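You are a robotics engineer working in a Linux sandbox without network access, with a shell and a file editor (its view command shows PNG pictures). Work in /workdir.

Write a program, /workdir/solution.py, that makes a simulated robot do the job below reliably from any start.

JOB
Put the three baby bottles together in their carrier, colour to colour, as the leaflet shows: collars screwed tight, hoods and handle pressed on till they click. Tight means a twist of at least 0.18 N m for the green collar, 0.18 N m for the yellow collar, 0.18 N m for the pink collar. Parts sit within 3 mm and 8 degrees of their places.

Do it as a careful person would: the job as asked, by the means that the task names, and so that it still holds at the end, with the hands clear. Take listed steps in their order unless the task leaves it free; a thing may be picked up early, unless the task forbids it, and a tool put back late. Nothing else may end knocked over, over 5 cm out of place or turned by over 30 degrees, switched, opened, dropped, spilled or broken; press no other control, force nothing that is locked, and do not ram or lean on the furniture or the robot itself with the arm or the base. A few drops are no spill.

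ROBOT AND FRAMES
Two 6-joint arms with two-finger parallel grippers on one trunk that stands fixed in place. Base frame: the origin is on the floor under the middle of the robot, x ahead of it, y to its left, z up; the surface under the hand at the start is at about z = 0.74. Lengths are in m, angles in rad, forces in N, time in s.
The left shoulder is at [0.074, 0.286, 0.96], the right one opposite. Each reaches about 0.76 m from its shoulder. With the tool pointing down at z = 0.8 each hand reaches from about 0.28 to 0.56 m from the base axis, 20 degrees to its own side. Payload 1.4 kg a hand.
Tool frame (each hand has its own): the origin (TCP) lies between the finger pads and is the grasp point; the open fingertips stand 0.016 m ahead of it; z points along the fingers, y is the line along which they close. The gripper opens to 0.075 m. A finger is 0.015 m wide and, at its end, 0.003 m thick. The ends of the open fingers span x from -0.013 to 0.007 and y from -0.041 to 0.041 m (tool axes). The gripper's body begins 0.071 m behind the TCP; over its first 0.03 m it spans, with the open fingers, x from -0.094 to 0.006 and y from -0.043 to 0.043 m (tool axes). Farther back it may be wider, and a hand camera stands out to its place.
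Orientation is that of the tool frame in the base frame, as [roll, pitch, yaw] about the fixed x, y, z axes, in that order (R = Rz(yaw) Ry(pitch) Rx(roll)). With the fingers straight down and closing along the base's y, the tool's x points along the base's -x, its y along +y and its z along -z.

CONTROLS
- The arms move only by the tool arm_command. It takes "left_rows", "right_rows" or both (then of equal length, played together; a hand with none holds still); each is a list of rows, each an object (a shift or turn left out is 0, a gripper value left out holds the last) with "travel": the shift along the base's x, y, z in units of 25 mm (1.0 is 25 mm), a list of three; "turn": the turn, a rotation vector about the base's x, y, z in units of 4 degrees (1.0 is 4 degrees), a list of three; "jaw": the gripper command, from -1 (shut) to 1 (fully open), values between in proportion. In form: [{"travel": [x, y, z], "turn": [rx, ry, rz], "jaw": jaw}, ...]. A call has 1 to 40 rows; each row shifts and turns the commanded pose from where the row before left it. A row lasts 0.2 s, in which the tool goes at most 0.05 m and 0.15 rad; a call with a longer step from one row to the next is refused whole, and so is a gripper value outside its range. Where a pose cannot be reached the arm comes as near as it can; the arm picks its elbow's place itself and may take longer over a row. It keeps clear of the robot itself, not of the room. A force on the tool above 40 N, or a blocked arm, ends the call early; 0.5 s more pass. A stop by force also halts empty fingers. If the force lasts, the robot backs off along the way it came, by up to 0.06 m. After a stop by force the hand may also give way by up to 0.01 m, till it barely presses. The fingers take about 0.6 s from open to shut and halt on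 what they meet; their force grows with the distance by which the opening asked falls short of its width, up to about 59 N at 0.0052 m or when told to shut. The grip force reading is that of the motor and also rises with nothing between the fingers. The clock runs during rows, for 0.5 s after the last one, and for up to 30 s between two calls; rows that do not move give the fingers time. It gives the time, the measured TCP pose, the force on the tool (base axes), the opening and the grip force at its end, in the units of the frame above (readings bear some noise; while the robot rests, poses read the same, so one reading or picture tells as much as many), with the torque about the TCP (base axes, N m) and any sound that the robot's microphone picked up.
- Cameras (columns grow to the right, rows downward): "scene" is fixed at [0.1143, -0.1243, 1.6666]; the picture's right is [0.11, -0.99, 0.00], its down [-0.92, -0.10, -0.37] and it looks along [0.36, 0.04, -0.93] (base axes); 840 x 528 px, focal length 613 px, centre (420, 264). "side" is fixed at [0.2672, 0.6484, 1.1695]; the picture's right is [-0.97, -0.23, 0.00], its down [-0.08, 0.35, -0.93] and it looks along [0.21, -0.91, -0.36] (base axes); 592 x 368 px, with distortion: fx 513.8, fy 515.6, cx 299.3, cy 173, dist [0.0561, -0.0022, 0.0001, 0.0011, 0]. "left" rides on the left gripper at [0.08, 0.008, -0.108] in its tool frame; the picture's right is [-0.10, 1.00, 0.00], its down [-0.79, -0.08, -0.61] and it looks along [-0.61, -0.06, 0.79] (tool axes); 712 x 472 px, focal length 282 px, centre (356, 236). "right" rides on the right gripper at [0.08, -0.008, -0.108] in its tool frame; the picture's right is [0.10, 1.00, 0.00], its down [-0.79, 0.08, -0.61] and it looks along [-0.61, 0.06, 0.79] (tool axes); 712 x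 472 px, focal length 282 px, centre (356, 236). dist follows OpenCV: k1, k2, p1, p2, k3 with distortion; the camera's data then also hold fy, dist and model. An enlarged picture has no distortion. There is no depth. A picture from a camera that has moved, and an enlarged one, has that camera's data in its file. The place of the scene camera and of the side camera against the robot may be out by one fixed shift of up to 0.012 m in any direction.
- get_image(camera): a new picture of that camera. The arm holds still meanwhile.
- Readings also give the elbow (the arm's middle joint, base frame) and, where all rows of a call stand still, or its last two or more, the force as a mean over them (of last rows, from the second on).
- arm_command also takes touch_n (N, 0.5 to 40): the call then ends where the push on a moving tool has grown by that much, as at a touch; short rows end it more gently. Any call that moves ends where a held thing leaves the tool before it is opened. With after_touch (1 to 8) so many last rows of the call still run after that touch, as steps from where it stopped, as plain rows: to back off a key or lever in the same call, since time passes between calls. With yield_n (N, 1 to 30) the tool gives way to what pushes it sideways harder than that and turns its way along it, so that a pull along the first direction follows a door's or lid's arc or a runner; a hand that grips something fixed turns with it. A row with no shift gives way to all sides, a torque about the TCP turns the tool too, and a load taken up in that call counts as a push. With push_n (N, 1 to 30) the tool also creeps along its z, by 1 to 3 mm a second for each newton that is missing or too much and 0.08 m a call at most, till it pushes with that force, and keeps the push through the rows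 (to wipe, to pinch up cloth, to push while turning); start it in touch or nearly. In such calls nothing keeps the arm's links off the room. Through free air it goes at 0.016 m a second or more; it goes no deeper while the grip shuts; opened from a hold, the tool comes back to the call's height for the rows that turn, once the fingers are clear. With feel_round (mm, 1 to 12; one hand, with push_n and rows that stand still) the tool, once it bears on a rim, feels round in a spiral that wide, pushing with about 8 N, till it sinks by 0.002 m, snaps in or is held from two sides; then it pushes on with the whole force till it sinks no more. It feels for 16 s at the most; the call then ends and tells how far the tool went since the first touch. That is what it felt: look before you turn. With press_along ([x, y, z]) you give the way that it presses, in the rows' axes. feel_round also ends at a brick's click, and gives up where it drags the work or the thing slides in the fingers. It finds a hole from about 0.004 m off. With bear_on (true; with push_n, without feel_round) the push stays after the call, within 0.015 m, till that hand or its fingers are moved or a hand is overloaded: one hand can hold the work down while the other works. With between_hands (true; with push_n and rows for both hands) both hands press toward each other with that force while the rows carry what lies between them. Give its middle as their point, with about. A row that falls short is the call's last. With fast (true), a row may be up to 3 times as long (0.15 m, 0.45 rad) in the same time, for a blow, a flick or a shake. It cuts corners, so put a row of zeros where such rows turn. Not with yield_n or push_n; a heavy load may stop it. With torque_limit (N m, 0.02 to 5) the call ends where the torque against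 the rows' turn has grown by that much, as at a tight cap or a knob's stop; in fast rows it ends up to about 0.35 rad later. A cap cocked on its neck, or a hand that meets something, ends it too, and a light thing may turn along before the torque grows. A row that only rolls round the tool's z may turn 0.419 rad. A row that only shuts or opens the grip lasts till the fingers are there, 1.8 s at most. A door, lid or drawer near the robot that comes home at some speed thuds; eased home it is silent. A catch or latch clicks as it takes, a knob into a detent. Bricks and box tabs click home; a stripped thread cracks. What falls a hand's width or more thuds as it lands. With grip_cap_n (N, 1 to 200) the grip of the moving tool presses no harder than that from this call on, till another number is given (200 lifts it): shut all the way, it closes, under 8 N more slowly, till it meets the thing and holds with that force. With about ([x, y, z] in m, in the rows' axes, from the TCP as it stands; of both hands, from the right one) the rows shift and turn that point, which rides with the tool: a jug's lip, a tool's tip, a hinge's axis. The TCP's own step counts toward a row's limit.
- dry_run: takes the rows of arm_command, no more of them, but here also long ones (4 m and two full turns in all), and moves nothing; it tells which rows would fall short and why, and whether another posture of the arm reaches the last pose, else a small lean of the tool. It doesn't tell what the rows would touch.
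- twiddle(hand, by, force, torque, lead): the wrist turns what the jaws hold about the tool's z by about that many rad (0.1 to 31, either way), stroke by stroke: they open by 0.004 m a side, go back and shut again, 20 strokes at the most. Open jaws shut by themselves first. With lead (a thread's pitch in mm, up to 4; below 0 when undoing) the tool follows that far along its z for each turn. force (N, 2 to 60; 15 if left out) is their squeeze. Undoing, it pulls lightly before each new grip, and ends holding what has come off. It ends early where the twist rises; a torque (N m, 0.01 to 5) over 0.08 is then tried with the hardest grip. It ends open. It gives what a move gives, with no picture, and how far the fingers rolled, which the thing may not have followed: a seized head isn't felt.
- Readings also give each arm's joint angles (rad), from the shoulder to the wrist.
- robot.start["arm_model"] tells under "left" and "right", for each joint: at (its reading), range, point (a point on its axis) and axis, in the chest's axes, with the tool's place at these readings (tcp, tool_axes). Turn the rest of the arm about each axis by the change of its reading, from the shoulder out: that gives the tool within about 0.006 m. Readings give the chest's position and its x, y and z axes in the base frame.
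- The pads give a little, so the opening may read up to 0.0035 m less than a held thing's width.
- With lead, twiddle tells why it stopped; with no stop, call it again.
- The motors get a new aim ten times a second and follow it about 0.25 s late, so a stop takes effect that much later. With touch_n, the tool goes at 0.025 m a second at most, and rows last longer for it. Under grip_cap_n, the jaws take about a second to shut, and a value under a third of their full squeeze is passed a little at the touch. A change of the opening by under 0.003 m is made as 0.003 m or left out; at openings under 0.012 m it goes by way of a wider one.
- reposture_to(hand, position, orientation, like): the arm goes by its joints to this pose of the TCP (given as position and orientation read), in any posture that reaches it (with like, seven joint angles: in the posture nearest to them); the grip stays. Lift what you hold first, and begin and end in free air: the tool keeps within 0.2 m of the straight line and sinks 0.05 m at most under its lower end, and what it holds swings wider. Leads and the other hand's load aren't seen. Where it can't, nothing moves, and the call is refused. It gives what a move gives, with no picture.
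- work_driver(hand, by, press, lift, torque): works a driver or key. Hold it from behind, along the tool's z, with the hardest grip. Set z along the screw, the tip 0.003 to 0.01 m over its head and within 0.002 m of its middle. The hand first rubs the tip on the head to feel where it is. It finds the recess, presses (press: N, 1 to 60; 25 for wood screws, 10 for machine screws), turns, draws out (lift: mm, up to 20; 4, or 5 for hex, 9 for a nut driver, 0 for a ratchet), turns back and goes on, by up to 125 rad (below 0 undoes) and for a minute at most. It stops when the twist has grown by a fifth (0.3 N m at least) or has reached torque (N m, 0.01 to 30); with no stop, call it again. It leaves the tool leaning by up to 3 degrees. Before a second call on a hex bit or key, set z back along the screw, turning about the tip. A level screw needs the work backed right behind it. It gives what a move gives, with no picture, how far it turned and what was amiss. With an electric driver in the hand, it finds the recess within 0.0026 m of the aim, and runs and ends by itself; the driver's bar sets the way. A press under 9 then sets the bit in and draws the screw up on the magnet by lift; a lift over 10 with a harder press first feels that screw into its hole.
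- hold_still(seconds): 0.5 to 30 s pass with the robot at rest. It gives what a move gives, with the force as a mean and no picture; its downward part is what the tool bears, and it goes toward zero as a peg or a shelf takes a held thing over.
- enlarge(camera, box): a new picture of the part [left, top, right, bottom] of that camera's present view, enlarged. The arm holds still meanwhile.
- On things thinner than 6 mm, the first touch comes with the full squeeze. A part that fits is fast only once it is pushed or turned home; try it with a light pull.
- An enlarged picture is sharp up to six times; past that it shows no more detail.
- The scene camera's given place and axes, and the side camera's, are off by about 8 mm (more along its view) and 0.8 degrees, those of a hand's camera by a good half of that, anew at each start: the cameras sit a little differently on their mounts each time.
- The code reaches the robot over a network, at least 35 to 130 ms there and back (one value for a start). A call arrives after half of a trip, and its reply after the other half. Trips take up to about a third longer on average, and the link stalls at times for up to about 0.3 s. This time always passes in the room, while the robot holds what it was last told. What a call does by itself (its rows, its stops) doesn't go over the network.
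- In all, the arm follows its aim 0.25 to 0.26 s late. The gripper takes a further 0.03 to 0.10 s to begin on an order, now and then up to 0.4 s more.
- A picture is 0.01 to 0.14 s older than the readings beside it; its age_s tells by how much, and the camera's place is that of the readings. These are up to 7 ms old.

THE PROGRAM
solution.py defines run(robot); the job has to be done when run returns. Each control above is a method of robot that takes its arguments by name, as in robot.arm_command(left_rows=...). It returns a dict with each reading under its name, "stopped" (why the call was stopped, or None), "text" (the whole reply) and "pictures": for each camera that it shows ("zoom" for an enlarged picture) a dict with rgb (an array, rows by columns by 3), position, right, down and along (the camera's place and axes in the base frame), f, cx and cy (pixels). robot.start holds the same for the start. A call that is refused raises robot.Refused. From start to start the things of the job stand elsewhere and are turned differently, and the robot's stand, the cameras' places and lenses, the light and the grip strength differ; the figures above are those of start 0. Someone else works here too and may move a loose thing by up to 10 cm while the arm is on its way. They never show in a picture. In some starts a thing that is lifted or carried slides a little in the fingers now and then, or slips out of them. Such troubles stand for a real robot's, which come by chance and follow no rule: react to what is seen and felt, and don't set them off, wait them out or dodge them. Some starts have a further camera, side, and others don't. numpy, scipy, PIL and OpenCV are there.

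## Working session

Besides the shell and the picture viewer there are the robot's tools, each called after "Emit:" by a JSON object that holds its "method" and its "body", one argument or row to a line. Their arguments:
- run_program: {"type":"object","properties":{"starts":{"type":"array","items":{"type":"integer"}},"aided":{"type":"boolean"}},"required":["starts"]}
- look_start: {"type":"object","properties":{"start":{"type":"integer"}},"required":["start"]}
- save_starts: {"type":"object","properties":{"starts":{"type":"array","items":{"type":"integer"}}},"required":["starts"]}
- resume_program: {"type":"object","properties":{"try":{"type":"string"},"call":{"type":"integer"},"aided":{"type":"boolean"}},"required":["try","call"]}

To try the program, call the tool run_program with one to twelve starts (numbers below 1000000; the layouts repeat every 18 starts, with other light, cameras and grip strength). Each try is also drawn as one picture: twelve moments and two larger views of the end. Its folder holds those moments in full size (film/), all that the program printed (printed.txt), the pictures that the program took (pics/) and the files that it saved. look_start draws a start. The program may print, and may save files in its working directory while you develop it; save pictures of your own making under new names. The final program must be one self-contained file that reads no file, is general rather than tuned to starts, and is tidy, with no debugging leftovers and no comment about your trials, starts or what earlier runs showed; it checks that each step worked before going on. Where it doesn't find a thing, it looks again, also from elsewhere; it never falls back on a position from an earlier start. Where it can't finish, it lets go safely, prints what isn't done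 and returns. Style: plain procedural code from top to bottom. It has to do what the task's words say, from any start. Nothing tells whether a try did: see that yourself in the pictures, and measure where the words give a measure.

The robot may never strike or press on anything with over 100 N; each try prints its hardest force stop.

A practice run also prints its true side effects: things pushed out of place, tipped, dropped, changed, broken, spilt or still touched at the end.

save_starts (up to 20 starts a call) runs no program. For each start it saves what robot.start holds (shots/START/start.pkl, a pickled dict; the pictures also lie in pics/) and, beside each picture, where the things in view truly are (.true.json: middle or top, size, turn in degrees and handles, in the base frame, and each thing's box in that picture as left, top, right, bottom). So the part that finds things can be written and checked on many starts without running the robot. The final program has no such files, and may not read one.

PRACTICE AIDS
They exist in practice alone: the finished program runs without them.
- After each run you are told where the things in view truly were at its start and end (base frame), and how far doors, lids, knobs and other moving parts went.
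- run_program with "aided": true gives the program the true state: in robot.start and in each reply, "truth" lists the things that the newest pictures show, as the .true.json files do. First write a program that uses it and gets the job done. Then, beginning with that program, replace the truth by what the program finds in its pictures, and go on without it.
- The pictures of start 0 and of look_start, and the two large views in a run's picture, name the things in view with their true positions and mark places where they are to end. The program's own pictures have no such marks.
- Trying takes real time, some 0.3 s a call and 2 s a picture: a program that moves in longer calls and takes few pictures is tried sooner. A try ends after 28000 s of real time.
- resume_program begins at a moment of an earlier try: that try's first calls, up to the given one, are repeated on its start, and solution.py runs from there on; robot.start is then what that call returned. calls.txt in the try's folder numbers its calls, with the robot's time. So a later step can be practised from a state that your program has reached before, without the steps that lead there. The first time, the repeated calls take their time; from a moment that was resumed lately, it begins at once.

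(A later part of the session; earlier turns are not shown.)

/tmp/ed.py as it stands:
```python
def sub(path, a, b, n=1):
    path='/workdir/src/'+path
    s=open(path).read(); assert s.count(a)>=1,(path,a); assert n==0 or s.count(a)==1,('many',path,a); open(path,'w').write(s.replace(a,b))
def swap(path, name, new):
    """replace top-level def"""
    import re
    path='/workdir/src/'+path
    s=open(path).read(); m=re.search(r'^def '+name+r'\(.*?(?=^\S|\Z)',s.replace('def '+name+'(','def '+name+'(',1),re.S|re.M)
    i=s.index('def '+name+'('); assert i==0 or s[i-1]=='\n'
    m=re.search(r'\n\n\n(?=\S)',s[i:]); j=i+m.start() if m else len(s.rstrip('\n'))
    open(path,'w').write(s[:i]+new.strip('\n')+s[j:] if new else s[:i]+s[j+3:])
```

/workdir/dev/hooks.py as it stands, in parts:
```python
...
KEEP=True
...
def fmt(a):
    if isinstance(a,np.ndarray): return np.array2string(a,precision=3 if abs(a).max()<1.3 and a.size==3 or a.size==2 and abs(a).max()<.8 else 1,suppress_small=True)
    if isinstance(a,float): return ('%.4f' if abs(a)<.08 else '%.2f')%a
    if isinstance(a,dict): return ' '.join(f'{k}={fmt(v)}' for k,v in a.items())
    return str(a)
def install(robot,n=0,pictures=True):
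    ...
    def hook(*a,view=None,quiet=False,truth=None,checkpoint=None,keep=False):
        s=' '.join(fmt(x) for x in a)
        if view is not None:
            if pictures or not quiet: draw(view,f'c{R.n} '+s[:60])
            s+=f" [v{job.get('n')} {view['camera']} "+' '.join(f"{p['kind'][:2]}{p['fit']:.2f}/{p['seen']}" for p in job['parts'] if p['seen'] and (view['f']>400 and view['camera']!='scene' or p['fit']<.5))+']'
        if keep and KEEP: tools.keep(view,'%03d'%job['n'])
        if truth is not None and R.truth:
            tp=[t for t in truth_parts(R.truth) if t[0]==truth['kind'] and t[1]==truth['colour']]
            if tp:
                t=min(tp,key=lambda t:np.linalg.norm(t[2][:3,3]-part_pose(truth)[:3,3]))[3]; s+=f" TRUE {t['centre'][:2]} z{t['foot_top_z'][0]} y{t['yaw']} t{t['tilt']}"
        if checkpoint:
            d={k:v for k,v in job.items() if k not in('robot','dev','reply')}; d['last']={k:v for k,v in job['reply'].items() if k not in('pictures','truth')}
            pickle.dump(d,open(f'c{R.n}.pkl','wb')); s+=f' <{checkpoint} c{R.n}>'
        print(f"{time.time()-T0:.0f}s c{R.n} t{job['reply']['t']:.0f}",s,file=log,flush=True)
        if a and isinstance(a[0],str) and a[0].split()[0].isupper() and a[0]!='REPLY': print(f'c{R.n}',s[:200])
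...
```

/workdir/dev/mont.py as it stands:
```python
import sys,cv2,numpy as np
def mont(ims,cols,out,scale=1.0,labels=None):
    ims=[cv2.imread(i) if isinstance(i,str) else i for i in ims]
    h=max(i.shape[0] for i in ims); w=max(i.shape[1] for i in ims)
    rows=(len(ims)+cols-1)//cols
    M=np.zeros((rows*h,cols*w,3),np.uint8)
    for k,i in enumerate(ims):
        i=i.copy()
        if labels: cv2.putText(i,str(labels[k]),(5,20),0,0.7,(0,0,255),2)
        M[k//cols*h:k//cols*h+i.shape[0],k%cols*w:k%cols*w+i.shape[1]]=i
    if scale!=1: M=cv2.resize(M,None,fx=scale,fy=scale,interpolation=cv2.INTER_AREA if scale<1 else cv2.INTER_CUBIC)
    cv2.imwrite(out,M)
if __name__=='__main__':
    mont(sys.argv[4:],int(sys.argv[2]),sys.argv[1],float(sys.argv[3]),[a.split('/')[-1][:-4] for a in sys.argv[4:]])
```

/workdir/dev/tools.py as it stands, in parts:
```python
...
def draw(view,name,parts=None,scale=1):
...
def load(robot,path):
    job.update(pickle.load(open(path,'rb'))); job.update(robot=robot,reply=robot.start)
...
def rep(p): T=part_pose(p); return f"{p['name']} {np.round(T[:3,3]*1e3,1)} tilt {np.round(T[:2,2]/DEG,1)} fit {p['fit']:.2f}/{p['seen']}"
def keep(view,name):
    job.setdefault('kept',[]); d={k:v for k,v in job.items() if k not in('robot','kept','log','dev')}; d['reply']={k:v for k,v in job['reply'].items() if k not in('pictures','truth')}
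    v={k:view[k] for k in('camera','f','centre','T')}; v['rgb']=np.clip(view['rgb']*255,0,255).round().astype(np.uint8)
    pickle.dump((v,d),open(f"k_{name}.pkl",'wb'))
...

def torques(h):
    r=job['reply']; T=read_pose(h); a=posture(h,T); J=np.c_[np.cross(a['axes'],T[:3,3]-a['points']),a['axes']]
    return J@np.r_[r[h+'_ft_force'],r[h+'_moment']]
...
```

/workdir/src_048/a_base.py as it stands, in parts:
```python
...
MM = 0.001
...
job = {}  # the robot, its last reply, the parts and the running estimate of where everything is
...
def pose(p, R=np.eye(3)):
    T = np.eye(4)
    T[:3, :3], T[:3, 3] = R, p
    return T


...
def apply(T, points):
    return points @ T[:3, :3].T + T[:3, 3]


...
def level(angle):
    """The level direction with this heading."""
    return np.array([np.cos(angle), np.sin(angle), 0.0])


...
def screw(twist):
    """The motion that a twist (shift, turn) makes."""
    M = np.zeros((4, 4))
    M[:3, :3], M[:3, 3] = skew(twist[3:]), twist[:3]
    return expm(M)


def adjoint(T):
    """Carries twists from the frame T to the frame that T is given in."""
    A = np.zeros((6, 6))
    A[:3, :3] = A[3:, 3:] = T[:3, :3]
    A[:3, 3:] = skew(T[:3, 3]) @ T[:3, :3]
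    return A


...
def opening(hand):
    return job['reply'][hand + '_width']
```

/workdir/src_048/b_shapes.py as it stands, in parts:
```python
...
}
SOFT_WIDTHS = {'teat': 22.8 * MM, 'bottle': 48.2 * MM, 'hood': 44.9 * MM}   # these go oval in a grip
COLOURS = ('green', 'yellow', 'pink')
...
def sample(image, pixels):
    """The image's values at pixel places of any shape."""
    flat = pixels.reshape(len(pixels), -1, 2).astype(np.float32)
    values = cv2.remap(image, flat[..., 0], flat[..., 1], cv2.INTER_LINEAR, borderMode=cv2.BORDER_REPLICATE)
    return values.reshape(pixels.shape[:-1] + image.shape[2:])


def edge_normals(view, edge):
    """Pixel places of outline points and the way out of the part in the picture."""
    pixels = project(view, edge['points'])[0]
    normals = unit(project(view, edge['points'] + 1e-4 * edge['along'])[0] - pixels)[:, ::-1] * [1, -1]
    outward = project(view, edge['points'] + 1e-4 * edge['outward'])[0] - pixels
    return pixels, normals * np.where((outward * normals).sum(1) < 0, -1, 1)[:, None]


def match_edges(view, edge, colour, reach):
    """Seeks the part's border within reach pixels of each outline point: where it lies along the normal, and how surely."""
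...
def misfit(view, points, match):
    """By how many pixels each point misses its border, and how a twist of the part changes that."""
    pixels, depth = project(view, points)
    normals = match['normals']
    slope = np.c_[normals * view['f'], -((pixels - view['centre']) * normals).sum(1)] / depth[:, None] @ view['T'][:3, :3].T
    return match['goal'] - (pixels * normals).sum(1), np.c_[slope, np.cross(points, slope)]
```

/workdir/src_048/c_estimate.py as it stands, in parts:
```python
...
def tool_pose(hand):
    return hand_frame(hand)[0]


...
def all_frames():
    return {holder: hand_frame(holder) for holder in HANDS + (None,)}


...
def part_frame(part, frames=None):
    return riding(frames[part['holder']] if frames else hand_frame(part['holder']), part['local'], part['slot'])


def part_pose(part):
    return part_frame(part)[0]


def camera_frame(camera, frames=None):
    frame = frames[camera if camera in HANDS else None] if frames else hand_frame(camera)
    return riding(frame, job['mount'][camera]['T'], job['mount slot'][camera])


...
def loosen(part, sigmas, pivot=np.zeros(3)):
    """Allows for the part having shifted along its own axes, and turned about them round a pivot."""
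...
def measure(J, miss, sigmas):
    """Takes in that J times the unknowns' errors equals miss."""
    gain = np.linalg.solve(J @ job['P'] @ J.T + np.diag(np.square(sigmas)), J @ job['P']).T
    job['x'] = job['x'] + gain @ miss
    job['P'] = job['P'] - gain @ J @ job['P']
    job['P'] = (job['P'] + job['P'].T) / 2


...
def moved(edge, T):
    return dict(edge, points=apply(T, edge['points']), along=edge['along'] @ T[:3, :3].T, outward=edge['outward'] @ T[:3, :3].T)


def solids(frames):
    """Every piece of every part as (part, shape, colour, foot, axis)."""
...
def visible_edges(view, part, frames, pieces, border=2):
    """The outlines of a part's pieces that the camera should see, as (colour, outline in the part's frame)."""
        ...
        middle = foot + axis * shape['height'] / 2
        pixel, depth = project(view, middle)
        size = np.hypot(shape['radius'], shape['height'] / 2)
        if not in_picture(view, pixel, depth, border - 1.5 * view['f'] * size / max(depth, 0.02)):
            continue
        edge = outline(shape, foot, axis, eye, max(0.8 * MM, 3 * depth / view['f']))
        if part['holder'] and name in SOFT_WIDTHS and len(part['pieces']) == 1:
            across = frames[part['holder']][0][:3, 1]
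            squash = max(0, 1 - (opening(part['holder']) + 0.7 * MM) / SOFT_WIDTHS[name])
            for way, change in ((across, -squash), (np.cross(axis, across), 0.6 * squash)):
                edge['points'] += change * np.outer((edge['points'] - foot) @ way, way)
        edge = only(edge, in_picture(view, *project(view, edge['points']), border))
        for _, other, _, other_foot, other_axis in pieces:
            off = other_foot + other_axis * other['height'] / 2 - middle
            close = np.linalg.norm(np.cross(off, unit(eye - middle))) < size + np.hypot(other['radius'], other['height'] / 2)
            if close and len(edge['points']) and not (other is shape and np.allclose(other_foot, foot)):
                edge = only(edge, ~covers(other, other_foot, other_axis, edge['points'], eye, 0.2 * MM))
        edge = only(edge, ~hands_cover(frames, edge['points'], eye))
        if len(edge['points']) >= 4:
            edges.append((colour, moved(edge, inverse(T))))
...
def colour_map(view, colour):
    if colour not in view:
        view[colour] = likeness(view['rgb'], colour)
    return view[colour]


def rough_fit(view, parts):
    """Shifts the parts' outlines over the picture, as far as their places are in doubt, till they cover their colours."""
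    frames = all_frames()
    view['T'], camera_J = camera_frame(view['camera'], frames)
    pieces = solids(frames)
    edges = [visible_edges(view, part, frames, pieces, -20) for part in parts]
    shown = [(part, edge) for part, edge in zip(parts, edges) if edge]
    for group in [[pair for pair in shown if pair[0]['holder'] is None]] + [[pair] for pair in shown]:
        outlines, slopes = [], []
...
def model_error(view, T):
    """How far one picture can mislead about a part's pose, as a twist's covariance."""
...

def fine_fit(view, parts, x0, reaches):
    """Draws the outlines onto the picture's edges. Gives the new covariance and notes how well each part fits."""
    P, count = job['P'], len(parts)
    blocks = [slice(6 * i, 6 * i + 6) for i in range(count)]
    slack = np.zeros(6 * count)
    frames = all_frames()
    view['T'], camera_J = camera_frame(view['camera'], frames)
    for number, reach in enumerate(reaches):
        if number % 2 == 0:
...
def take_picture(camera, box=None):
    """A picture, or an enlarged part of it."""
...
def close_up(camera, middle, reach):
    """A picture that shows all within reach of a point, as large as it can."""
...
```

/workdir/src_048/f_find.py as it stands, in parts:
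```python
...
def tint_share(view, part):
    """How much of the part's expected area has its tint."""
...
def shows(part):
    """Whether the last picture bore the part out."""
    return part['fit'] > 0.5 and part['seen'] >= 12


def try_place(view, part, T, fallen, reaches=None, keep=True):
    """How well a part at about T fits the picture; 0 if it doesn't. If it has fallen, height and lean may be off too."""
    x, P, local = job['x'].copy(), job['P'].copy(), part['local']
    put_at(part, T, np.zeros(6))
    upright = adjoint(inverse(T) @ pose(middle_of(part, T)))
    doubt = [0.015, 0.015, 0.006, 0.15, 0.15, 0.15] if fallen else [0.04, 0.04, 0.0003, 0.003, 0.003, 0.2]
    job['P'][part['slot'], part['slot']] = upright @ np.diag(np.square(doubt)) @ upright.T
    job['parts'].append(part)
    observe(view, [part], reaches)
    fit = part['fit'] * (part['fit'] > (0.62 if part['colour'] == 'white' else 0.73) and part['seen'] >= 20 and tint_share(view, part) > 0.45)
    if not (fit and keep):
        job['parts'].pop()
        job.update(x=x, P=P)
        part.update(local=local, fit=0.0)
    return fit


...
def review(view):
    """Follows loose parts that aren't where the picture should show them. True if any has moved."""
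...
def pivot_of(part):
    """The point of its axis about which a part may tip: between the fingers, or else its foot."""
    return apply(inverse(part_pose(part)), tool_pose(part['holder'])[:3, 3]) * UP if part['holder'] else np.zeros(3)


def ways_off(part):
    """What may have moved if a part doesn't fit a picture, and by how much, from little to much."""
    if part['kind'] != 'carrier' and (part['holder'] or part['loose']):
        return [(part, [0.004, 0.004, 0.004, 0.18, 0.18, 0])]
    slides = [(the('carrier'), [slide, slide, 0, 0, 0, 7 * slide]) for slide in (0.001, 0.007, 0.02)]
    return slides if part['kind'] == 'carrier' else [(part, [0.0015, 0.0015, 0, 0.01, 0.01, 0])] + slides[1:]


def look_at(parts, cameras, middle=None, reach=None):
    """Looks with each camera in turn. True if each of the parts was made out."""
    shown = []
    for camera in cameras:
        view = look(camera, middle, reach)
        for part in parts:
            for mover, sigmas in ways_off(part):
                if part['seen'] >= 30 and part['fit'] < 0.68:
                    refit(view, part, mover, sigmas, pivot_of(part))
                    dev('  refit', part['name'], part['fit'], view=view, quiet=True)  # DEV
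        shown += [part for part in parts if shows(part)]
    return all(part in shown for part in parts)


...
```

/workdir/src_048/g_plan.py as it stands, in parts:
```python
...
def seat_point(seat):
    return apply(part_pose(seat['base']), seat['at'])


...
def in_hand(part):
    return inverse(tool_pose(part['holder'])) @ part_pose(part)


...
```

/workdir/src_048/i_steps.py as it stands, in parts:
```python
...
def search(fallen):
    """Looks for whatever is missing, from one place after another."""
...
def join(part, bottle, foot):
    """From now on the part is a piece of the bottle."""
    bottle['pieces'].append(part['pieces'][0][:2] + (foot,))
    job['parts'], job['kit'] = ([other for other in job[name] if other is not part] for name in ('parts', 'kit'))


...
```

```bash
cd /workdir; cat > /tmp/e1.py <<'EOF'
import sys; sys.path.insert(0,'/tmp')
from ed import *
swap('c_estimate.py','rough_fit','''
def refresh(views):
    """Brings the pictures' camera poses up to date with the estimate, and gives the hands' frames."""
    frames = all_frames()
    for view in views:
        view['T'], view['J'] = camera_frame(view['camera'], frames)
    return frames


def rough_fit(view, parts):
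    """Shifts the parts' outlines over the picture, as far as their places are in doubt, till they cover their colours."""
    frames = refresh([view])
    pieces = solids(frames)
    edges = [visible_edges(view, part, frames, pieces, -20) for part in parts]
    shown = [(part, edge) for part, edge in zip(parts, edges) if edge]
    for group in [[pair for pair in shown if pair[0]['holder'] is None]] + [[pair] for pair in shown]:
        outlines, slopes = [], []
        for part, edge in group:
            T, J = part_frame(part, frames)
            outlines += [(colour, moved(each, T)) for colour, each in edge]
            middle = outlines[-1][1]['points'].mean(0)
            slopes.append(misfit(view, np.array([middle, middle]), {'normals': np.eye(2), 'goal': 0})[1] @ (J - view['J']))
        if not group:
            continue
        slope = np.mean(slopes, axis=0)
        doubt = slope @ job['P'] @ slope.T
        radius = min(3.5 * np.sqrt(np.linalg.eigvalsh(doubt)[1]), 150)
        if radius < 10:
            continue
        grid = np.linspace(-radius, radius, 31)
        shifts, depth = np.stack(np.meshgrid(grid, grid), -1).reshape(-1, 2), max(2, radius / 15)
        score, count = np.zeros(len(shifts)), 0
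        for colour, edge in outlines:
            pixels, normals = (values[::2, None] for values in edge_normals(view, edge))
            inside, outside = (sample(colour_map(view, colour), pixels + sign * depth * normals + shifts) for sign in (-1, 1))
            score, count = score + (inside * (1 - outside)).sum(0), count + len(pixels)
        score = score / count - 0.012 * (shifts @ np.linalg.inv(doubt + 4 * np.eye(2)) * shifts).sum(1)
        if score.max() > 0.25 and count >= 10:
            measure(slope, shifts[score.argmax()], [1 + depth] * 2)
            frames = refresh([view])
''')
swap('c_estimate.py','fine_fit','''
def sights_of(views, parts):
    """Each part in each picture that should show it."""
    frames = refresh(views)
    pieces = solids(frames)
    return [{'view': view, 'part': part} for view in views for part in parts if visible_edges(view, part, frames, pieces)]


def fine_fit(sights, x0, reaches):
    """Draws the outlines onto the pictures' edges. Gives the new covariance and counts the points that are seen and that fit."""
    P, size = job['P'], 6 * len(sights)
    views, slack = list({id(sight['view']): sight['view'] for sight in sights}.values()), np.zeros(size)
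    frames = refresh(views)
    for number, reach in enumerate(reaches):
        pieces = solids(frames)
        for i, sight in enumerate(sights):
            if number % 2 == 0:
                sight['edges'] = visible_edges(sight['view'], sight['part'], frames, pieces)
            T = screw(slack[6 * i:6 * i + 6]) @ part_frame(sight['part'], frames)[0]
            sight['matches'] = [dict(match_edges(sight['view'], moved(edge, T), colour, reach), points=edge['points'])
                                for colour, edge in sight['edges']]
        for spread in reach * np.array([0.5, 0.3, 0.2]):
            M, H, S, pull = np.zeros((size, len(x0))), np.zeros((size, size)), np.zeros((size, size)), np.zeros(size)
            for i, sight in enumerate(sights):
                view, block, (T, J) = sight['view'], slice(6 * i, 6 * i + 6), part_frame(sight['part'], frames)
                M[block], S[block, block] = J - view['J'], model_error(view, T)
                tolerance = 1 + 0.2 * MM * view['f'] / np.linalg.norm(T[:3, 3] - view['T'][:3, 3])
                scale = max(spread, 0.6 * tolerance)
                sight['seen'] = sight['good'] = 0
                for match in sight['matches']:
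                    miss, slope = misfit(view, apply(screw(slack[block]) @ T, match['points']), match)
                    weight = match['weight'] / (1 + (miss / scale) ** 2) ** 2 / (2 * scale) ** 2
                    H[block, block] += slope.T @ (slope * weight[:, None])
                    pull[block] += slope.T @ (weight * miss)
                    sight['seen'] += len(miss)
                    sight['good'] += ((abs(miss) < tolerance) & (match['weight'] > 0.3)).sum()
            system = np.eye(size) + H @ (M @ P @ M.T + S)
            share = np.linalg.solve(system, pull + H @ (M @ (job['x'] - x0) + slack))
            job['x'], slack = x0 + P @ M.T @ share, S @ share
            frames = refresh(views)
    P = P - P @ M.T @ np.linalg.solve(system, H @ M @ P)
    return (P + P.T) / 2


def tally(part, sights):
    """Notes how many points of a part's outline the pictures should show, and what share of them they do."""
    seen, good = (sum(sight[count] for sight in sights if sight['part'] is part) for count in ('seen', 'good'))
    part.update(seen=seen, fit=good / max(seen, 1))
    part['per'] = [(sight['view']['camera'], round(sight['good'] / max(sight['seen'], 1), 2), sight['seen']) for sight in sights if sight['part'] is part]  # DEV
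''')
swap('c_estimate.py','observe','''
def observe(views, parts, reaches=None):
    """Updates the estimate from pictures of one moment; what doesn't fit is left out. With reaches, only near by, in pixels."""
    x0, P0 = job['x'].copy(), job['P']
    if reaches is None:
        for view in views:
            rough_fit(view, parts)
        reaches = (16, 10, 6, 4, 3)
    job['P'] = P0
    sights = used = sights_of(views, parts)
    while used:
        P = fine_fit(used, x0, reaches)
        fitting = [sight for sight in used if sight['good'] > 0.5 * sight['seen'] and sight['seen'] >= 12]
        if len(fitting) == len(used):
            job['P'] = P
            break
        used, reaches = fitting, (4,)
    else:
        job['x'] = x0
    for part in parts:
        tally(part, sights)
''')
swap('c_estimate.py','refit','''
def refit(views, part, mover, sigmas, pivot):
    """Seeks a part that may have shifted with the mover, and tipped about a pivot, from many leans. Keeps a clearly better fit."""
    best = (part['fit'], part['seen'], job['x'], job['P'].copy())
    least, sights = max(part['fit'] + 0.1, 0.6), sights_of(views, [part])
    loosen(mover, sigmas, pivot)
    x0, P0 = job['x'], job['P']
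    leans = [(1, angle) for angle in range(0, 360, 90)] + [(2, angle) for angle in range(0, 360, 45)] if sigmas[3] > 0.05 else []
    for size, angle in [(0, 0)] + leans if sights else []:
        job['x'], job['P'] = x0.copy(), P0
        job['x'][part['slot']] += adjoint(pose(pivot))[:, 3:] @ (size * sigmas[3] * level(angle * DEG))
        for view in views:
            rough_fit(view, [part])
        job['P'] = P0
        P = fine_fit(sights, x0, (24, 16, 10, 6, 4, 3))
        tally(part, sights)
        if part['fit'] > max(best[0], least) and part['seen'] >= 30:
            best = (part['fit'], part['seen'], job['x'], P)
        if best[0] > 0.85:
            break
    part['fit'], part['seen'], job['x'], job['P'] = best
''')
sub('f_find.py','observe(view, [part], reaches)','observe([view], [part], reaches)')
swap('f_find.py','look','''
def look(cameras, middle=None, reach=None):
    views = [take_picture(camera) if middle is None else close_up(camera, middle, reach) for camera in cameras]
    dev(keep=views)  # DEV
    observe(views, job['parts'])
    for view in views: dev(view=view, quiet=True)  # DEV
    return views
''')
swap('f_find.py','look_at','''
def look_at(parts, cameras, middle=None, reach=None):
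    """Looks with the cameras, and follows parts that have shifted a little. True if each of the parts was made out."""
    views = look(cameras, middle, reach)
    for part in parts:
        for mover, sigmas in ways_off(part):
            if part['seen'] >= 30 and part['fit'] < 0.68:
                refit(views, part, mover, sigmas, pivot_of(part))
                for view in views: dev('  refit', part['name'], part['fit'], view=view, quiet=True)  # DEV
    return all(shows(part) for part in parts)
''')
EOF
python3 /tmp/e1.py; grep -n "look(\|observe(" src/*.py; ls runs/047_start46 | grep -c k_; cat dev/t_refit.py | head -40
```

```text
src/c_estimate.py:370:def observe(views, parts, reaches=None):
src/f_find.py:90:    observe([view], [part], reaches)
src/f_find.py:168:def look(cameras, middle=None, reach=None):
src/f_find.py:171:    observe(views, job['parts'])
src/f_find.py:191:    views = look(cameras, middle, reach)
src/h_hands.py:66:    if review(look(hand)):
src/h_hands.py:195:        if any(review(look(camera)) for camera in HANDS) or not arrived or not has_room(part, grip, seat):
src/i_steps.py:14:    observe(close_up(hand, tool_pose(hand)[:3, 3], 0.06), [add_part('fingers', 'black', np.eye(4), np.zeros(6), hand)])
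src/i_steps.py:26:            view = look(hand)
src/i_steps.py:44:            look(hand)
src/i_steps.py:68:            observe(view, job['parts'])
src/i_steps.py:127:    review(look('scene', seat_point(seat), 0.2))
src/i_steps.py:242:            look(hand, foot, 0.06)
src/i_steps.py:323:            look(turner, part_pose(bottle)[:3, 3], 0.06)
265
from tools import *
import glob,collections,copy
def refit(view, part, shift, lean, pivot, reaches, starts, enough=.85):
    loosen(part, [shift] * 3 + [lean, lean, 0], pivot)
    x0, P0, best = job['x'], job['P'], (-1,)
    n=0
    for size, angle in starts:
        n+=1
        job['x'] = x0.copy()
        job['x'][part['slot']] += adjoint(pose(pivot))[:, 3:] @ (size * lean * level(angle * DEG))
        rough_fit(view, [part])
        job['P'] = P0
        P = fine_fit(view, [part], x0, reaches)
        if part['fit'] * (part['seen'] >= 20) > best[0]:
            best = (part['fit'], part['seen'], job['x'], P)
        if best[0] > enough:
            break
    part['fit'], part['seen'], job['x'], job['P'] = best
    return n
files=sorted(glob.glob('/workdir/runs/040*/k_*.pkl'))
rng=np.random.default_rng(0)
import os
cases=pickle.load(open('/tmp/cases.pkl','rb')) if os.path.exists('/tmp/cases.pkl') else []
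for f in files if not cases else []:
    v=unkeep(f); p=[p for p in job['parts'] if p['holder']==v['camera']]
    if p and p[0]['fit']>.75 and p[0]['seen']>80 and v['f']>300: cases.append(f)
print(len(cases)); pickle.dump(cases,open('/tmp/cases.pkl','wb')); cases=cases[::max(1,len(cases)//90)]
S1=[(0,0)]; S7=S1+[(1.3,a) for a in range(0,360,60)]; S13=S1+[(1,a) for a in (90,270,0,180)]+[(2,a) for a in range(0,360,45)]
for name,reaches,starts in eval(sys.argv[1]):
    R=collections.defaultdict(list); t=time.time(); N=0; rng=np.random.default_rng(1)
    for f in cases:
        v=unkeep(f); p=[p for p in job['parts'] if p['holder']==v['camera']][0]; h=p['holder']
        T0=in_hand(p); pivot=inverse(T0)[:3,3]*[0,0,1]
        d=rng.normal(size=3)*[.004,.0005,.004]; r=rng.normal(size=3)*[.05,.25,.03]
        p['local']=pose(d)@turn_about(apply(T0,pivot),r)@p['local']
        N+=refit(v,p,.004,.18,pivot,reaches,starts)
        T=in_hand(p); e=np.linalg.norm(apply(T,pivot)-apply(T0,pivot)); a=np.arccos(min(1,T[:3,2]@T0[:3,2]))
        R[p['kind']+str(len(p['pieces']))].append((e<.002 and a<.05,p['fit']))
    print(name,reaches,'%.2fs/case %.1f starts'%((time.time()-t)/len(cases),N/len(cases)))
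    for k,a in sorted(R.items()):
```

```bash
cd /workdir; cat > /tmp/e2.py <<'EOF'
import sys; sys.path.insert(0,'/tmp')
from ed import *
sub('h_hands.py','review(look(hand))','review(*look([hand]))')
sub('h_hands.py','review(look(camera))','review(*look([camera]))')
sub('i_steps.py',"observe(close_up(hand, tool_pose(hand)[:3, 3], 0.06), [add","observe([close_up(hand, tool_pose(hand)[:3, 3], 0.06)], [add")
sub('i_steps.py',"view = look(hand)\n","view = look([hand])[0]\n")
sub('i_steps.py',"            look(hand)\n","            look([hand])\n")
sub('i_steps.py',"observe(view, job['parts'])","observe([view], job['parts'])")
sub('i_steps.py',"review(look('scene', seat_point(seat), 0.2))","review(*look(['scene'], seat_point(seat), 0.2))")
sub('i_steps.py',"look(hand, foot, 0.06)","look([hand], foot, 0.06)")
sub('i_steps.py',"look(turner, part_pose","look([turner], part_pose")
s=open('/workdir/dev/hooks.py').read()
s=s.replace("""        s=' '.join(fmt(x) for x in a)
""","""        if keep:
            if KEEP and (len(keep)>1 or any(p['holder'] for p in job['parts'])): tools.keep(keep,'%03d'%(job.get('n',0)+1))
            return
        s=' '.join(fmt(x) for x in a)
""").replace("""        if keep and KEEP: tools.keep(view,'%03d'%job['n'])
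""","").replace("""f"{p['kind'][:2]}{p['fit']:.2f}/{p['seen']}" for p in job['parts'] if p['seen'] and (view['f']>400 and view['camera']!='scene' or p['fit']<.5))""",
"""f"{p['kind'][:2]}{f:.2f}/{n}" for p in job['parts'] for c,f,n in p.get('per',[]) if c==view['camera'] and n and (view['f']>400 and view['camera']!='scene' or f<.5))""")
open('/workdir/dev/hooks.py','w').write(s)
s=open('/workdir/dev/tools.py').read()
i=s.index('def keep('); j=s.index('def torques')
s=s[:i]+'''def keep(views,name):
    d={k:v for k,v in job.items() if k not in('robot','kept','log','dev')}; d['reply']={k:v for k,v in job['reply'].items() if k not in('pictures','truth')}
    vs=[dict({k:view[k] for k in('camera','f','centre','T')},rgb=cv2.imencode('.png',np.clip(view['rgb']*255,0,255).round().astype(np.uint8))[1]) for view in views]
    pickle.dump((vs,d),open(f"k_{name}.pkl",'wb'))
def unkeep(path):
    v,d=pickle.load(open(path,'rb')); job.clear(); job.update(d)
    if isinstance(v,list): return [dict(w,rgb=cv2.imdecode(w['rgb'],1).astype(np.float32)/255) for w in v]
    v['rgb']=v['rgb'].astype(np.float32)/255; return v

'''+s[j:]
open('/workdir/dev/tools.py','w').write(s)
EOF
python3 /tmp/e2.py; df -h /workdir | tail -1; du -sh runs; grep -n "ASKEW" runs/047*/log.txt runs/048*/log.txt | cut -c1-200; SKIP='tried|home|creep|pre ' W=200 ./lg.sh 047_start46 520 545
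```

```text
/dev/vda        252G   13G   69G  16% /
11G	runs
runs/047_start46/log.txt:704:820s c544 t804 ASKEW amber teat 9.7 1.5 21.8 0.89 TRUE [0.552, -0.024] z0.854 y-99.0 t22
runs/047_start48/log.txt:389:461s c307 t420 ASKEW amber teat 6.0 2.9 13.0 0.85 TRUE [0.509, 0.087] z0.859 y-161.0 t13
runs/047_start52/log.txt:376:442s c311 t392 ASKEW amber teat 9.5 1.7 21.0 0.98 TRUE [0.451, 0.035] z0.855 y-132.0 t21
795s c526 t784 [v184 left bo0.73/172 bo0.76/67 te0.85/158 ca0.83/12 bo0.88/463]
797s c527 t784 [v185 right bo0.84/159 bo0.86/424 te0.40/129 bo0.88/137]
797s c527 t784 refit amber teat 1.00 [v186 right bo0.84/159 bo0.86/424 te1.00/124 bo0.88/137]
797s c527 t784 off [ 4.6 7.5 -3.8] 3.7 True 1.00 0.84
809s c537 t798 [v187 left ho0.48/64 bo0.65/173 ho0.92/24 bo0.89/28 te0.08/171 ca0.81/16 bo0.83/466]
809s c537 t798 refit amber teat 0.91 [v188 left ho0.48/64 bo0.65/173 ho0.92/24 bo0.89/28 te0.91/159 ca0.81/16 bo0.83/466]
809s c537 t798 refit yellow bottle 0.65 [v189 left ho0.48/64 bo0.65/173 ho0.92/24 bo0.89/28 te0.91/159 ca0.81/16 bo0.83/466]
809s c537 t798 refit yellow bottle 0.65 [v190 left ho0.48/64 bo0.65/173 ho0.92/24 bo0.89/28 te0.91/159 ca0.81/16 bo0.83/466]
810s c538 t798 [v191 right bo0.87/178 bo0.83/416 te0.65/133 bo0.80/127]
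810s c538 t798 refit amber teat 0.99 [v192 right bo0.87/178 bo0.83/416 te0.99/127 bo0.80/127]
810s c538 t798 off [ 0.2 -2. 5. ] 0.8 True 0.99 0.87
814s c540 t801 [v193 left ho0.51/45 bo0.68/176 ho1.00/15 bo0.83/41 te0.08/169 ca0.96/27 bo0.85/472]
814s c540 t801 refit amber teat 0.90 [v194 left ho0.51/45 bo0.68/176 ho1.00/15 bo0.83/41 te0.90/160 ca0.96/27 bo0.85/472]
815s c541 t801 [v195 right bo0.84/172 bo0.83/424 te0.67/133 bo0.82/142]
815s c541 t801 refit amber teat 0.99 [v196 right bo0.84/172 bo0.83/424 te0.99/130 bo0.82/142]
815s c541 t801 off [ 0.5 -0.3 1.8] 0.2 True 0.99 0.84
818s c543 t804 [v197 left ho0.00/64 bo0.74/182 ho1.00/16 bo0.78/69 te0.15/195 ca0.99/68 bo0.83/428]
818s c543 t804 refit amber teat 0.93 [v198 left ho0.00/64 bo0.74/182 ho1.00/16 bo0.78/69 te0.93/196 ca0.99/68 bo0.83/428]
820s c544 t804 [v199 right bo0.93/120 bo0.83/444 te0.89/130 bo0.81/150]
820s c544 t804 ASKEW amber teat 9.7 1.5 21.8 0.89 TRUE [0.552, -0.024] z0.854 y-99.0 t22
824s c545 t806 REPLY None thud []
824s c545 t806 == next amber teat [ 0.559 -0.018] right 2.6 <teat c545>
824s c545 t806 travel left [0.246 0.467 1.02 ] (3, (0.7816644932270033)) 17grep: runs/048*/log.txt: No such file or directory
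```

```bash
cd /workdir; cat > dev/t_pair.py <<'EOF'
from tools import *
import tools,os,f_find
from mont import mont
run,a,b=sys.argv[1:4]
vb=unkeep(f'/workdir/runs/{run}/k_{int(b):03d}.pkl'); va=unkeep(f'/workdir/runs/{run}/k_{int(a):03d}.pkl')
part=[p for p in job['parts'] if p['holder']][0]
base=min([p for p in job['parts'] if p['kind']=='bottle' and p is not part],key=lambda p:np.linalg.norm((part_pose(p)-part_pose(part))[:2,3]))
views=[va,vb]
def show(s): print(s,part['per'],base['per'],'off',(part_pose(part)[:3,3]-part_pose(base)[:3,3])*1e3,'lean',part_pose(part)[:2,2]/DEG,'in hand',in_hand(part)[:3,3]*1e3,opening(part['holder']))
observe(views,job['parts']); show('observe')
for mover,s in ways_off(part):
    refit(views,part,mover,s,pivot_of(part)); show('refit')
observe(views,job['parts'],(4,3)); show('again')
os.chdir('/tmp'); job['n']=0
for v in views: draw(v,'x')
mont(['/tmp/v001.jpg','/tmp/v002.jpg'],2,'/workdir/view/a.png',1)
EOF
cd dev; python3 t_pair.py 047_start46 193 195
```

```text
observe [('left', np.float64(0.06), 171), ('right', np.float64(0.98), 130)] [('left', np.float64(0.68), 175), ('right', np.float64(0.85), 172)] off [  1.49   0.36 119.38] lean [0.02 0.07] in hand [ 8.32 10.46 26.05] 0.0203
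refit [('left', np.float64(0.91), 158), ('right', np.float64(0.67), 132)] [('left', np.float64(0.68), 175), ('right', np.float64(0.85), 172)] off [ -5.14  -7.77 122.9 ] lean [0.71 0.7 ] in hand [ 7.59 -0.03 22.63] 0.0203
again [('left', np.float64(0.91), 159), ('right', np.float64(0.67), 132)] [('left', np.float64(0.72), 187), ('right', np.float64(0.84), 172)] off [ -5.15  -7.81 122.93] lean [0.56 0.73] in hand [ 7.54 -0.03 22.65] 0.0203
```

View /workdir/view/a.png

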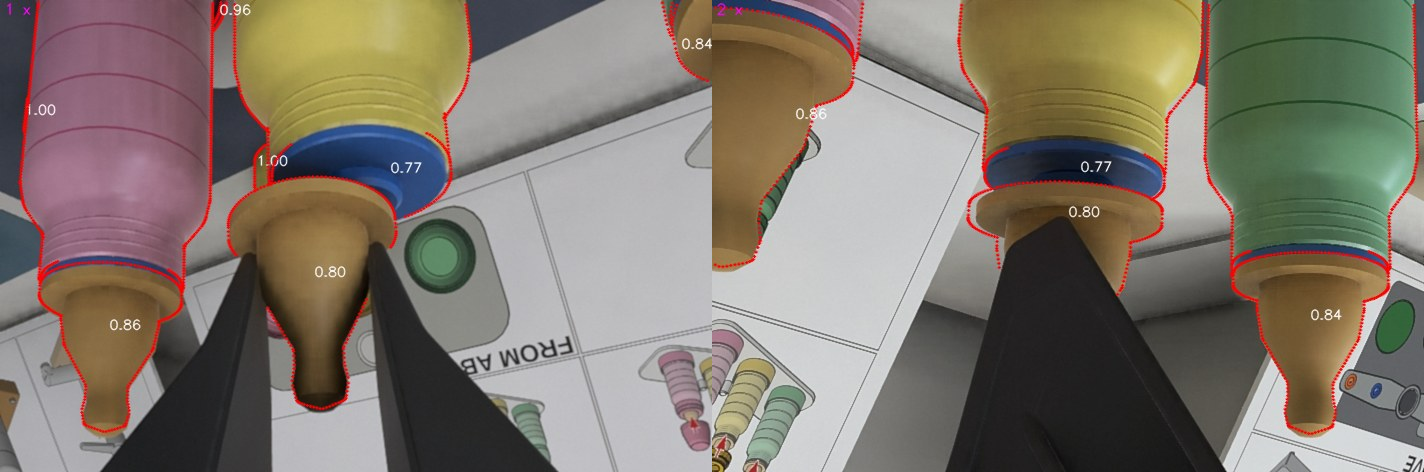

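```bash
cd /workdir; cat > dev/t_squash.py <<'EOF'
from tools import *
import tools,os,glob,re,c_estimate,inspect
kind=sys.argv[1]
# collect pairs: consecutive kept views left,right with same arm readings
cache=f'/tmp/pairs_{kind}.pkl'
if not os.path.exists(cache):
    pairs=[]
    for run in sorted(glob.glob('/workdir/runs/047*')):
        L=open(run+'/log.txt').read().splitlines(); last=None
        got=[]
        for i,l in enumerate(L):
            m=re.search(r'\[v(\d+) (left|right)',l)
            if m and 'refit' not in l: got.append((int(m[1]),m[2]))
            if '  off' in l and len(got)>=2 and got[-2][1]=='left' and got[-1][1]=='right':
                fa,fb=(f'{run}/k_{g[0]:03d}.pkl' for g in got[-2:])
                if os.path.exists(fa) and os.path.exists(fb):
                    unkeep(fa); h=[p for p in job['parts'] if p['holder']]
                    if h and h[0]['kind']==kind and len(h[0]['pieces'])==1: pairs.append((fa,fb))
    pickle.dump(pairs,open(cache,'wb'))
pairs=pickle.load(open(cache,'rb')); print(len(pairs))
src=inspect.getsource(c_estimate.visible_edges).replace('(across, -squash)','(across, -SQ[0] * squash)').replace('0.6 * squash','SQ[1] * squash')
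exec(src,c_estimate.__dict__)
pairs=pairs[::max(1,len(pairs)//int(sys.argv[2]))]
for sq in eval(sys.argv[3]):
    c_estimate.SQ=sq; R=[]
    for fa,fb in pairs:
        vb=unkeep(fb); va=unkeep(fa); views=[va,vb]
        part=[p for p in job['parts'] if p['holder']][0]; h=part['holder']
        part['fit']=0; refit(views,part,part,[.004,.004,.004,.04,.04,0],pivot_of(part))
        s=sights_of(views,[part]); fine_fit(s,job['x'].copy(),(4,3)); f={x['view']['camera']:x['good']/max(x['seen'],1) for x in s}
        R.append((f.get(h,0),f.get(OTHER[h],0),opening(h)*1e3,in_hand(part)[1,3]*1e3))
    R=np.array(R); print(sq,'holder %.3f watcher %.3f'%tuple(np.median(R[:,:2],axis=0)),'means',R[:,:2].mean(0).round(3),'open',R[:,2].min(),R[:,2].max(),'y',R[:,3].mean().round(2),R[:,3].std().round(2),flush=True)
EOF
cd dev; time python3 t_squash.py teat 24 "[(1,.6),(1,.4),(1,.2),(1,0),(.7,.2),(.4,.2),(1.3,.2),(0,0)]"
```

```text
101
(1, 0.6) holder 0.928 watcher 0.736 means [0.91 0.78] open 19.099999999999998 21.3 y -0.09 0.47
(1, 0.4) holder 0.929 watcher 0.914 means [0.91 0.88] open 19.099999999999998 21.3 y -0.09 0.45
(1, 0.2) holder 0.927 watcher 0.992 means [0.91 0.98] open 19.099999999999998 21.3 y -0.09 0.43
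(1, 0) holder 0.932 watcher 0.992 means [0.91 0.99] open 19.099999999999998 21.3 y -0.09 0.43
(0.7, 0.2) holder 0.802 watcher 0.978 means [0.81 0.97] open 19.099999999999998 21.3 y -0.06 0.53
(0.4, 0.2) holder 0.649 watcher 0.985 means [0.67 0.97] open 19.099999999999998 21.3 y -0.2 0.89
(1.3, 0.2) holder 0.935 watcher 0.992 means [0.9  0.98] open 19.099999999999998 21.3 y -0.11 0.58
(0, 0) holder 0.599 watcher 0.992 means [0.56 0.99] open 19.099999999999998 21.3 y -0.37 1.08
real	0m58.465s
user	1m52.827s
sys	0m1.246s
```

```bash
cd /workdir/dev; export OMP_NUM_THREADS=1 OPENBLAS_NUM_THREADS=1; (python3 t_squash.py teat 33 "[(1,-.1),(1.1,0),(1.2,0),(1.1,.1)]"; python3 t_squash.py hood 20 "[(1,.6),(1,.3),(1,0),(.5,0),(0,0)]") > /tmp/a.txt & python3 t_squash.py bottle 20 "[(1,.6),(1,.3),(1,0),(.5,0),(0,0)]"; wait; cat /tmp/a.txt
```

```text
69
(1, 0.6) holder 0.938 watcher 0.908 means [0.91 0.86] open 45.5 46.4 y 0.06 0.33
(1, 0.3) holder 0.940 watcher 0.937 means [0.92 0.93] open 45.5 46.4 y 0.03 0.3
(1, 0) holder 0.956 watcher 0.931 means [0.92 0.94] open 45.5 46.4 y 0.02 0.29
(0.5, 0) holder 0.961 watcher 0.926 means [0.93 0.94] open 45.5 46.4 y -0.04 0.32
(0, 0) holder 0.887 watcher 0.936 means [0.85 0.94] open 45.5 46.4 y -0.13 0.39
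101
(1, -0.1) holder 0.928 watcher 1.000 means [0.9  0.99] open 19.099999999999998 21.3 y -0.07 0.4
(1.1, 0) holder 0.939 watcher 1.000 means [0.92 0.99] open 19.099999999999998 21.3 y -0.06 0.4
(1.2, 0) holder 0.937 watcher 1.000 means [0.92 0.99] open 19.099999999999998 21.3 y -0.07 0.45
(1.1, 0.1) holder 0.935 watcher 0.992 means [0.91 0.99] open 19.099999999999998 21.3 y -0.06 0.4
78
(1, 0.6) holder 0.858 watcher 0.926 means [0.85 0.93] open 43.7 44.5 y -0.0 0.12
(1, 0.3) holder 0.858 watcher 0.932 means [0.85 0.93] open 43.7 44.5 y -0.0 0.12
(1, 0) holder 0.858 watcher 0.926 means [0.85 0.93] open 43.7 44.5 y -0.0 0.11
(0.5, 0) holder 0.851 watcher 0.927 means [0.84 0.93] open 43.7 44.5 y -0.01 0.12
(0, 0) holder 0.852 watcher 0.924 means [0.84 0.93] open 43.7 44.5 y -0.02 0.13
```

```bash
cd /workdir; cat > /tmp/e3.py <<'EOF'
import sys; sys.path.insert(0,'/tmp')
from ed import *
sub('c_estimate.py','''            squash = max(0, 1 - (opening(part['holder']) + 0.7 * MM) / SOFT_WIDTHS[name])
            for way, change in ((across, -squash), (np.cross(axis, across), 0.6 * squash)):
                edge['points'] += change * np.outer((edge['points'] - foot) @ way, way)
''','''            squash = max(0, 1 - opening(part['holder']) / SOFT_WIDTHS[name])
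            edge['points'] -= squash * np.outer((edge['points'] - foot) @ across, across)
''')
sub('b_shapes.py',"SOFT_WIDTHS = {'teat': 22.8 * MM, 'bottle': 48.2 * MM, 'hood': 44.9 * MM}   # these go oval in a grip","SOFT_WIDTHS = {'teat': 22.25 * MM, 'bottle': 47.2 * MM}   # these go oval in a grip that reads less")
EOF
python3 /tmp/e3.py; cat > dev/t_tint.py <<'EOF'
from tools import *
import glob,collections
files=sorted(glob.glob('/workdir/runs/047*/k_*.pkl'))[::7]
R=collections.defaultdict(list)
for f in files:
    v=unkeep(f); s=sights_of([v],[p for p in job['parts'] if p['fit']>.5 and p['seen']>=30])
    if not s: continue
    fine_fit(s,job['x'].copy(),(4,3))
    for x in s:
        if x['seen']<30 or x['good']<.5*x['seen']: continue
        w=np.concatenate([m['weight'] for m in x['matches']]); p=x['part']
        R[p['kind']+str(len(p['pieces']))+('H' if p['holder'] else '')].append((x['good']/x['seen'],((w>.3)&(w<=.38)).mean(),tint_share(v,p)))
for k,a in sorted(R.items()):
    a=np.array(a); print(k,len(a),'fit',np.percentile(a[:,0],[2,10,50]),'lost',np.percentile(a[:,1],[50,90,98]),'after',np.percentile(a[:,0]-a[:,1],[2,10,50]),'tint',np.percentile(a[:,2],[0,2,10,50]))
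EOF
cd dev; time python3 t_tint.py
```

```text
bottle1 107 fit [0.69 0.83 0.93] lost [0.01 0.12 0.25] after [0.58 0.76 0.89] tint [0.18 0.25 0.45 0.76]
bottle1H 41 fit [0.67 0.79 0.94] lost [0.01 0.13 0.19] after [0.65 0.69 0.93] tint [0.35 0.41 0.52 0.67]
bottle2 109 fit [0.64 0.71 0.86] lost [0.03 0.13 0.21] after [0.45 0.62 0.83] tint [0.   0.17 0.34 0.69]
bottle3 156 fit [0.73 0.79 0.9 ] lost [0.03 0.08 0.14] after [0.61 0.75 0.84] tint [0.   0.17 0.47 0.76]
bottle4 132 fit [0.64 0.74 0.87] lost [0.01 0.12 0.21] after [0.57 0.65 0.84] tint [0.13 0.25 0.44 0.75]
bottle4H 91 fit [0.74 0.81 0.9 ] lost [0.02 0.06 0.12] after [0.69 0.77 0.87] tint [0.26 0.33 0.52 0.67]
bottle5 47 fit [0.61 0.72 0.86] lost [0.01 0.23 0.3 ] after [0.48 0.54 0.83] tint [0.09 0.26 0.46 0.77]
carrier4 158 fit [0.69 0.76 0.91] lost [0.02 0.05 0.15] after [0.58 0.74 0.88] tint [0.42 0.56 0.67 0.81]
collar1 70 fit [0.84 0.93 0.98] lost [0.   0.02 0.04] after [0.69 0.93 0.97] tint [0.16 0.63 0.81 0.97]
collar1H 41 fit [0.9  0.92 0.97] lost [0.   0.03 0.11] after [0.84 0.91 0.96] tint [0.23 0.3  0.33 0.76]
handle1 37 fit [0.69 0.74 0.91] lost [0.03 0.09 0.14] after [0.57 0.65 0.89] tint [0.89 0.91 0.94 1.  ]
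handle1H 12 fit [0.71 0.72 0.92] lost [0.03 0.07 0.08] after [0.64 0.68 0.9 ] tint [0.77 0.79 0.83 0.96]
hood1 155 fit [0.71 0.84 0.94] lost [0.   0.01 0.05] after [0.67 0.82 0.93] tint [0.25 0.56 0.77 0.95]
hood1H 35 fit [0.52 0.53 0.86] lost [0.01 0.06 0.16] after [0.48 0.49 0.82] tint [0.16 0.22 0.31 0.66]
teat1 20 fit [0.89 0.92 0.96] lost [0.   0.   0.01] after [0.89 0.92 0.96] tint [0.93 0.94 0.95 0.98]
teat1H 54 fit [0.71 0.85 0.96] lost [0.   0.01 0.04] after [0.67 0.85 0.96] tint [0.53 0.58 0.63 0.88]
vent1 22 fit [0.89 0.92 0.97] lost [0.   0.03 0.05] after [0.84 0.89 0.97] tint [0.77 0.8  0.87 0.97]
vent1H 31 fit [0.91 0.93 0.98] lost [0.   0.01 0.03] after [0.9  0.92 0.98] tint [0.29 0.3  0.38 0.56]
real	1m25.121s
user	2m47.973s
sys	0m0.537s
```

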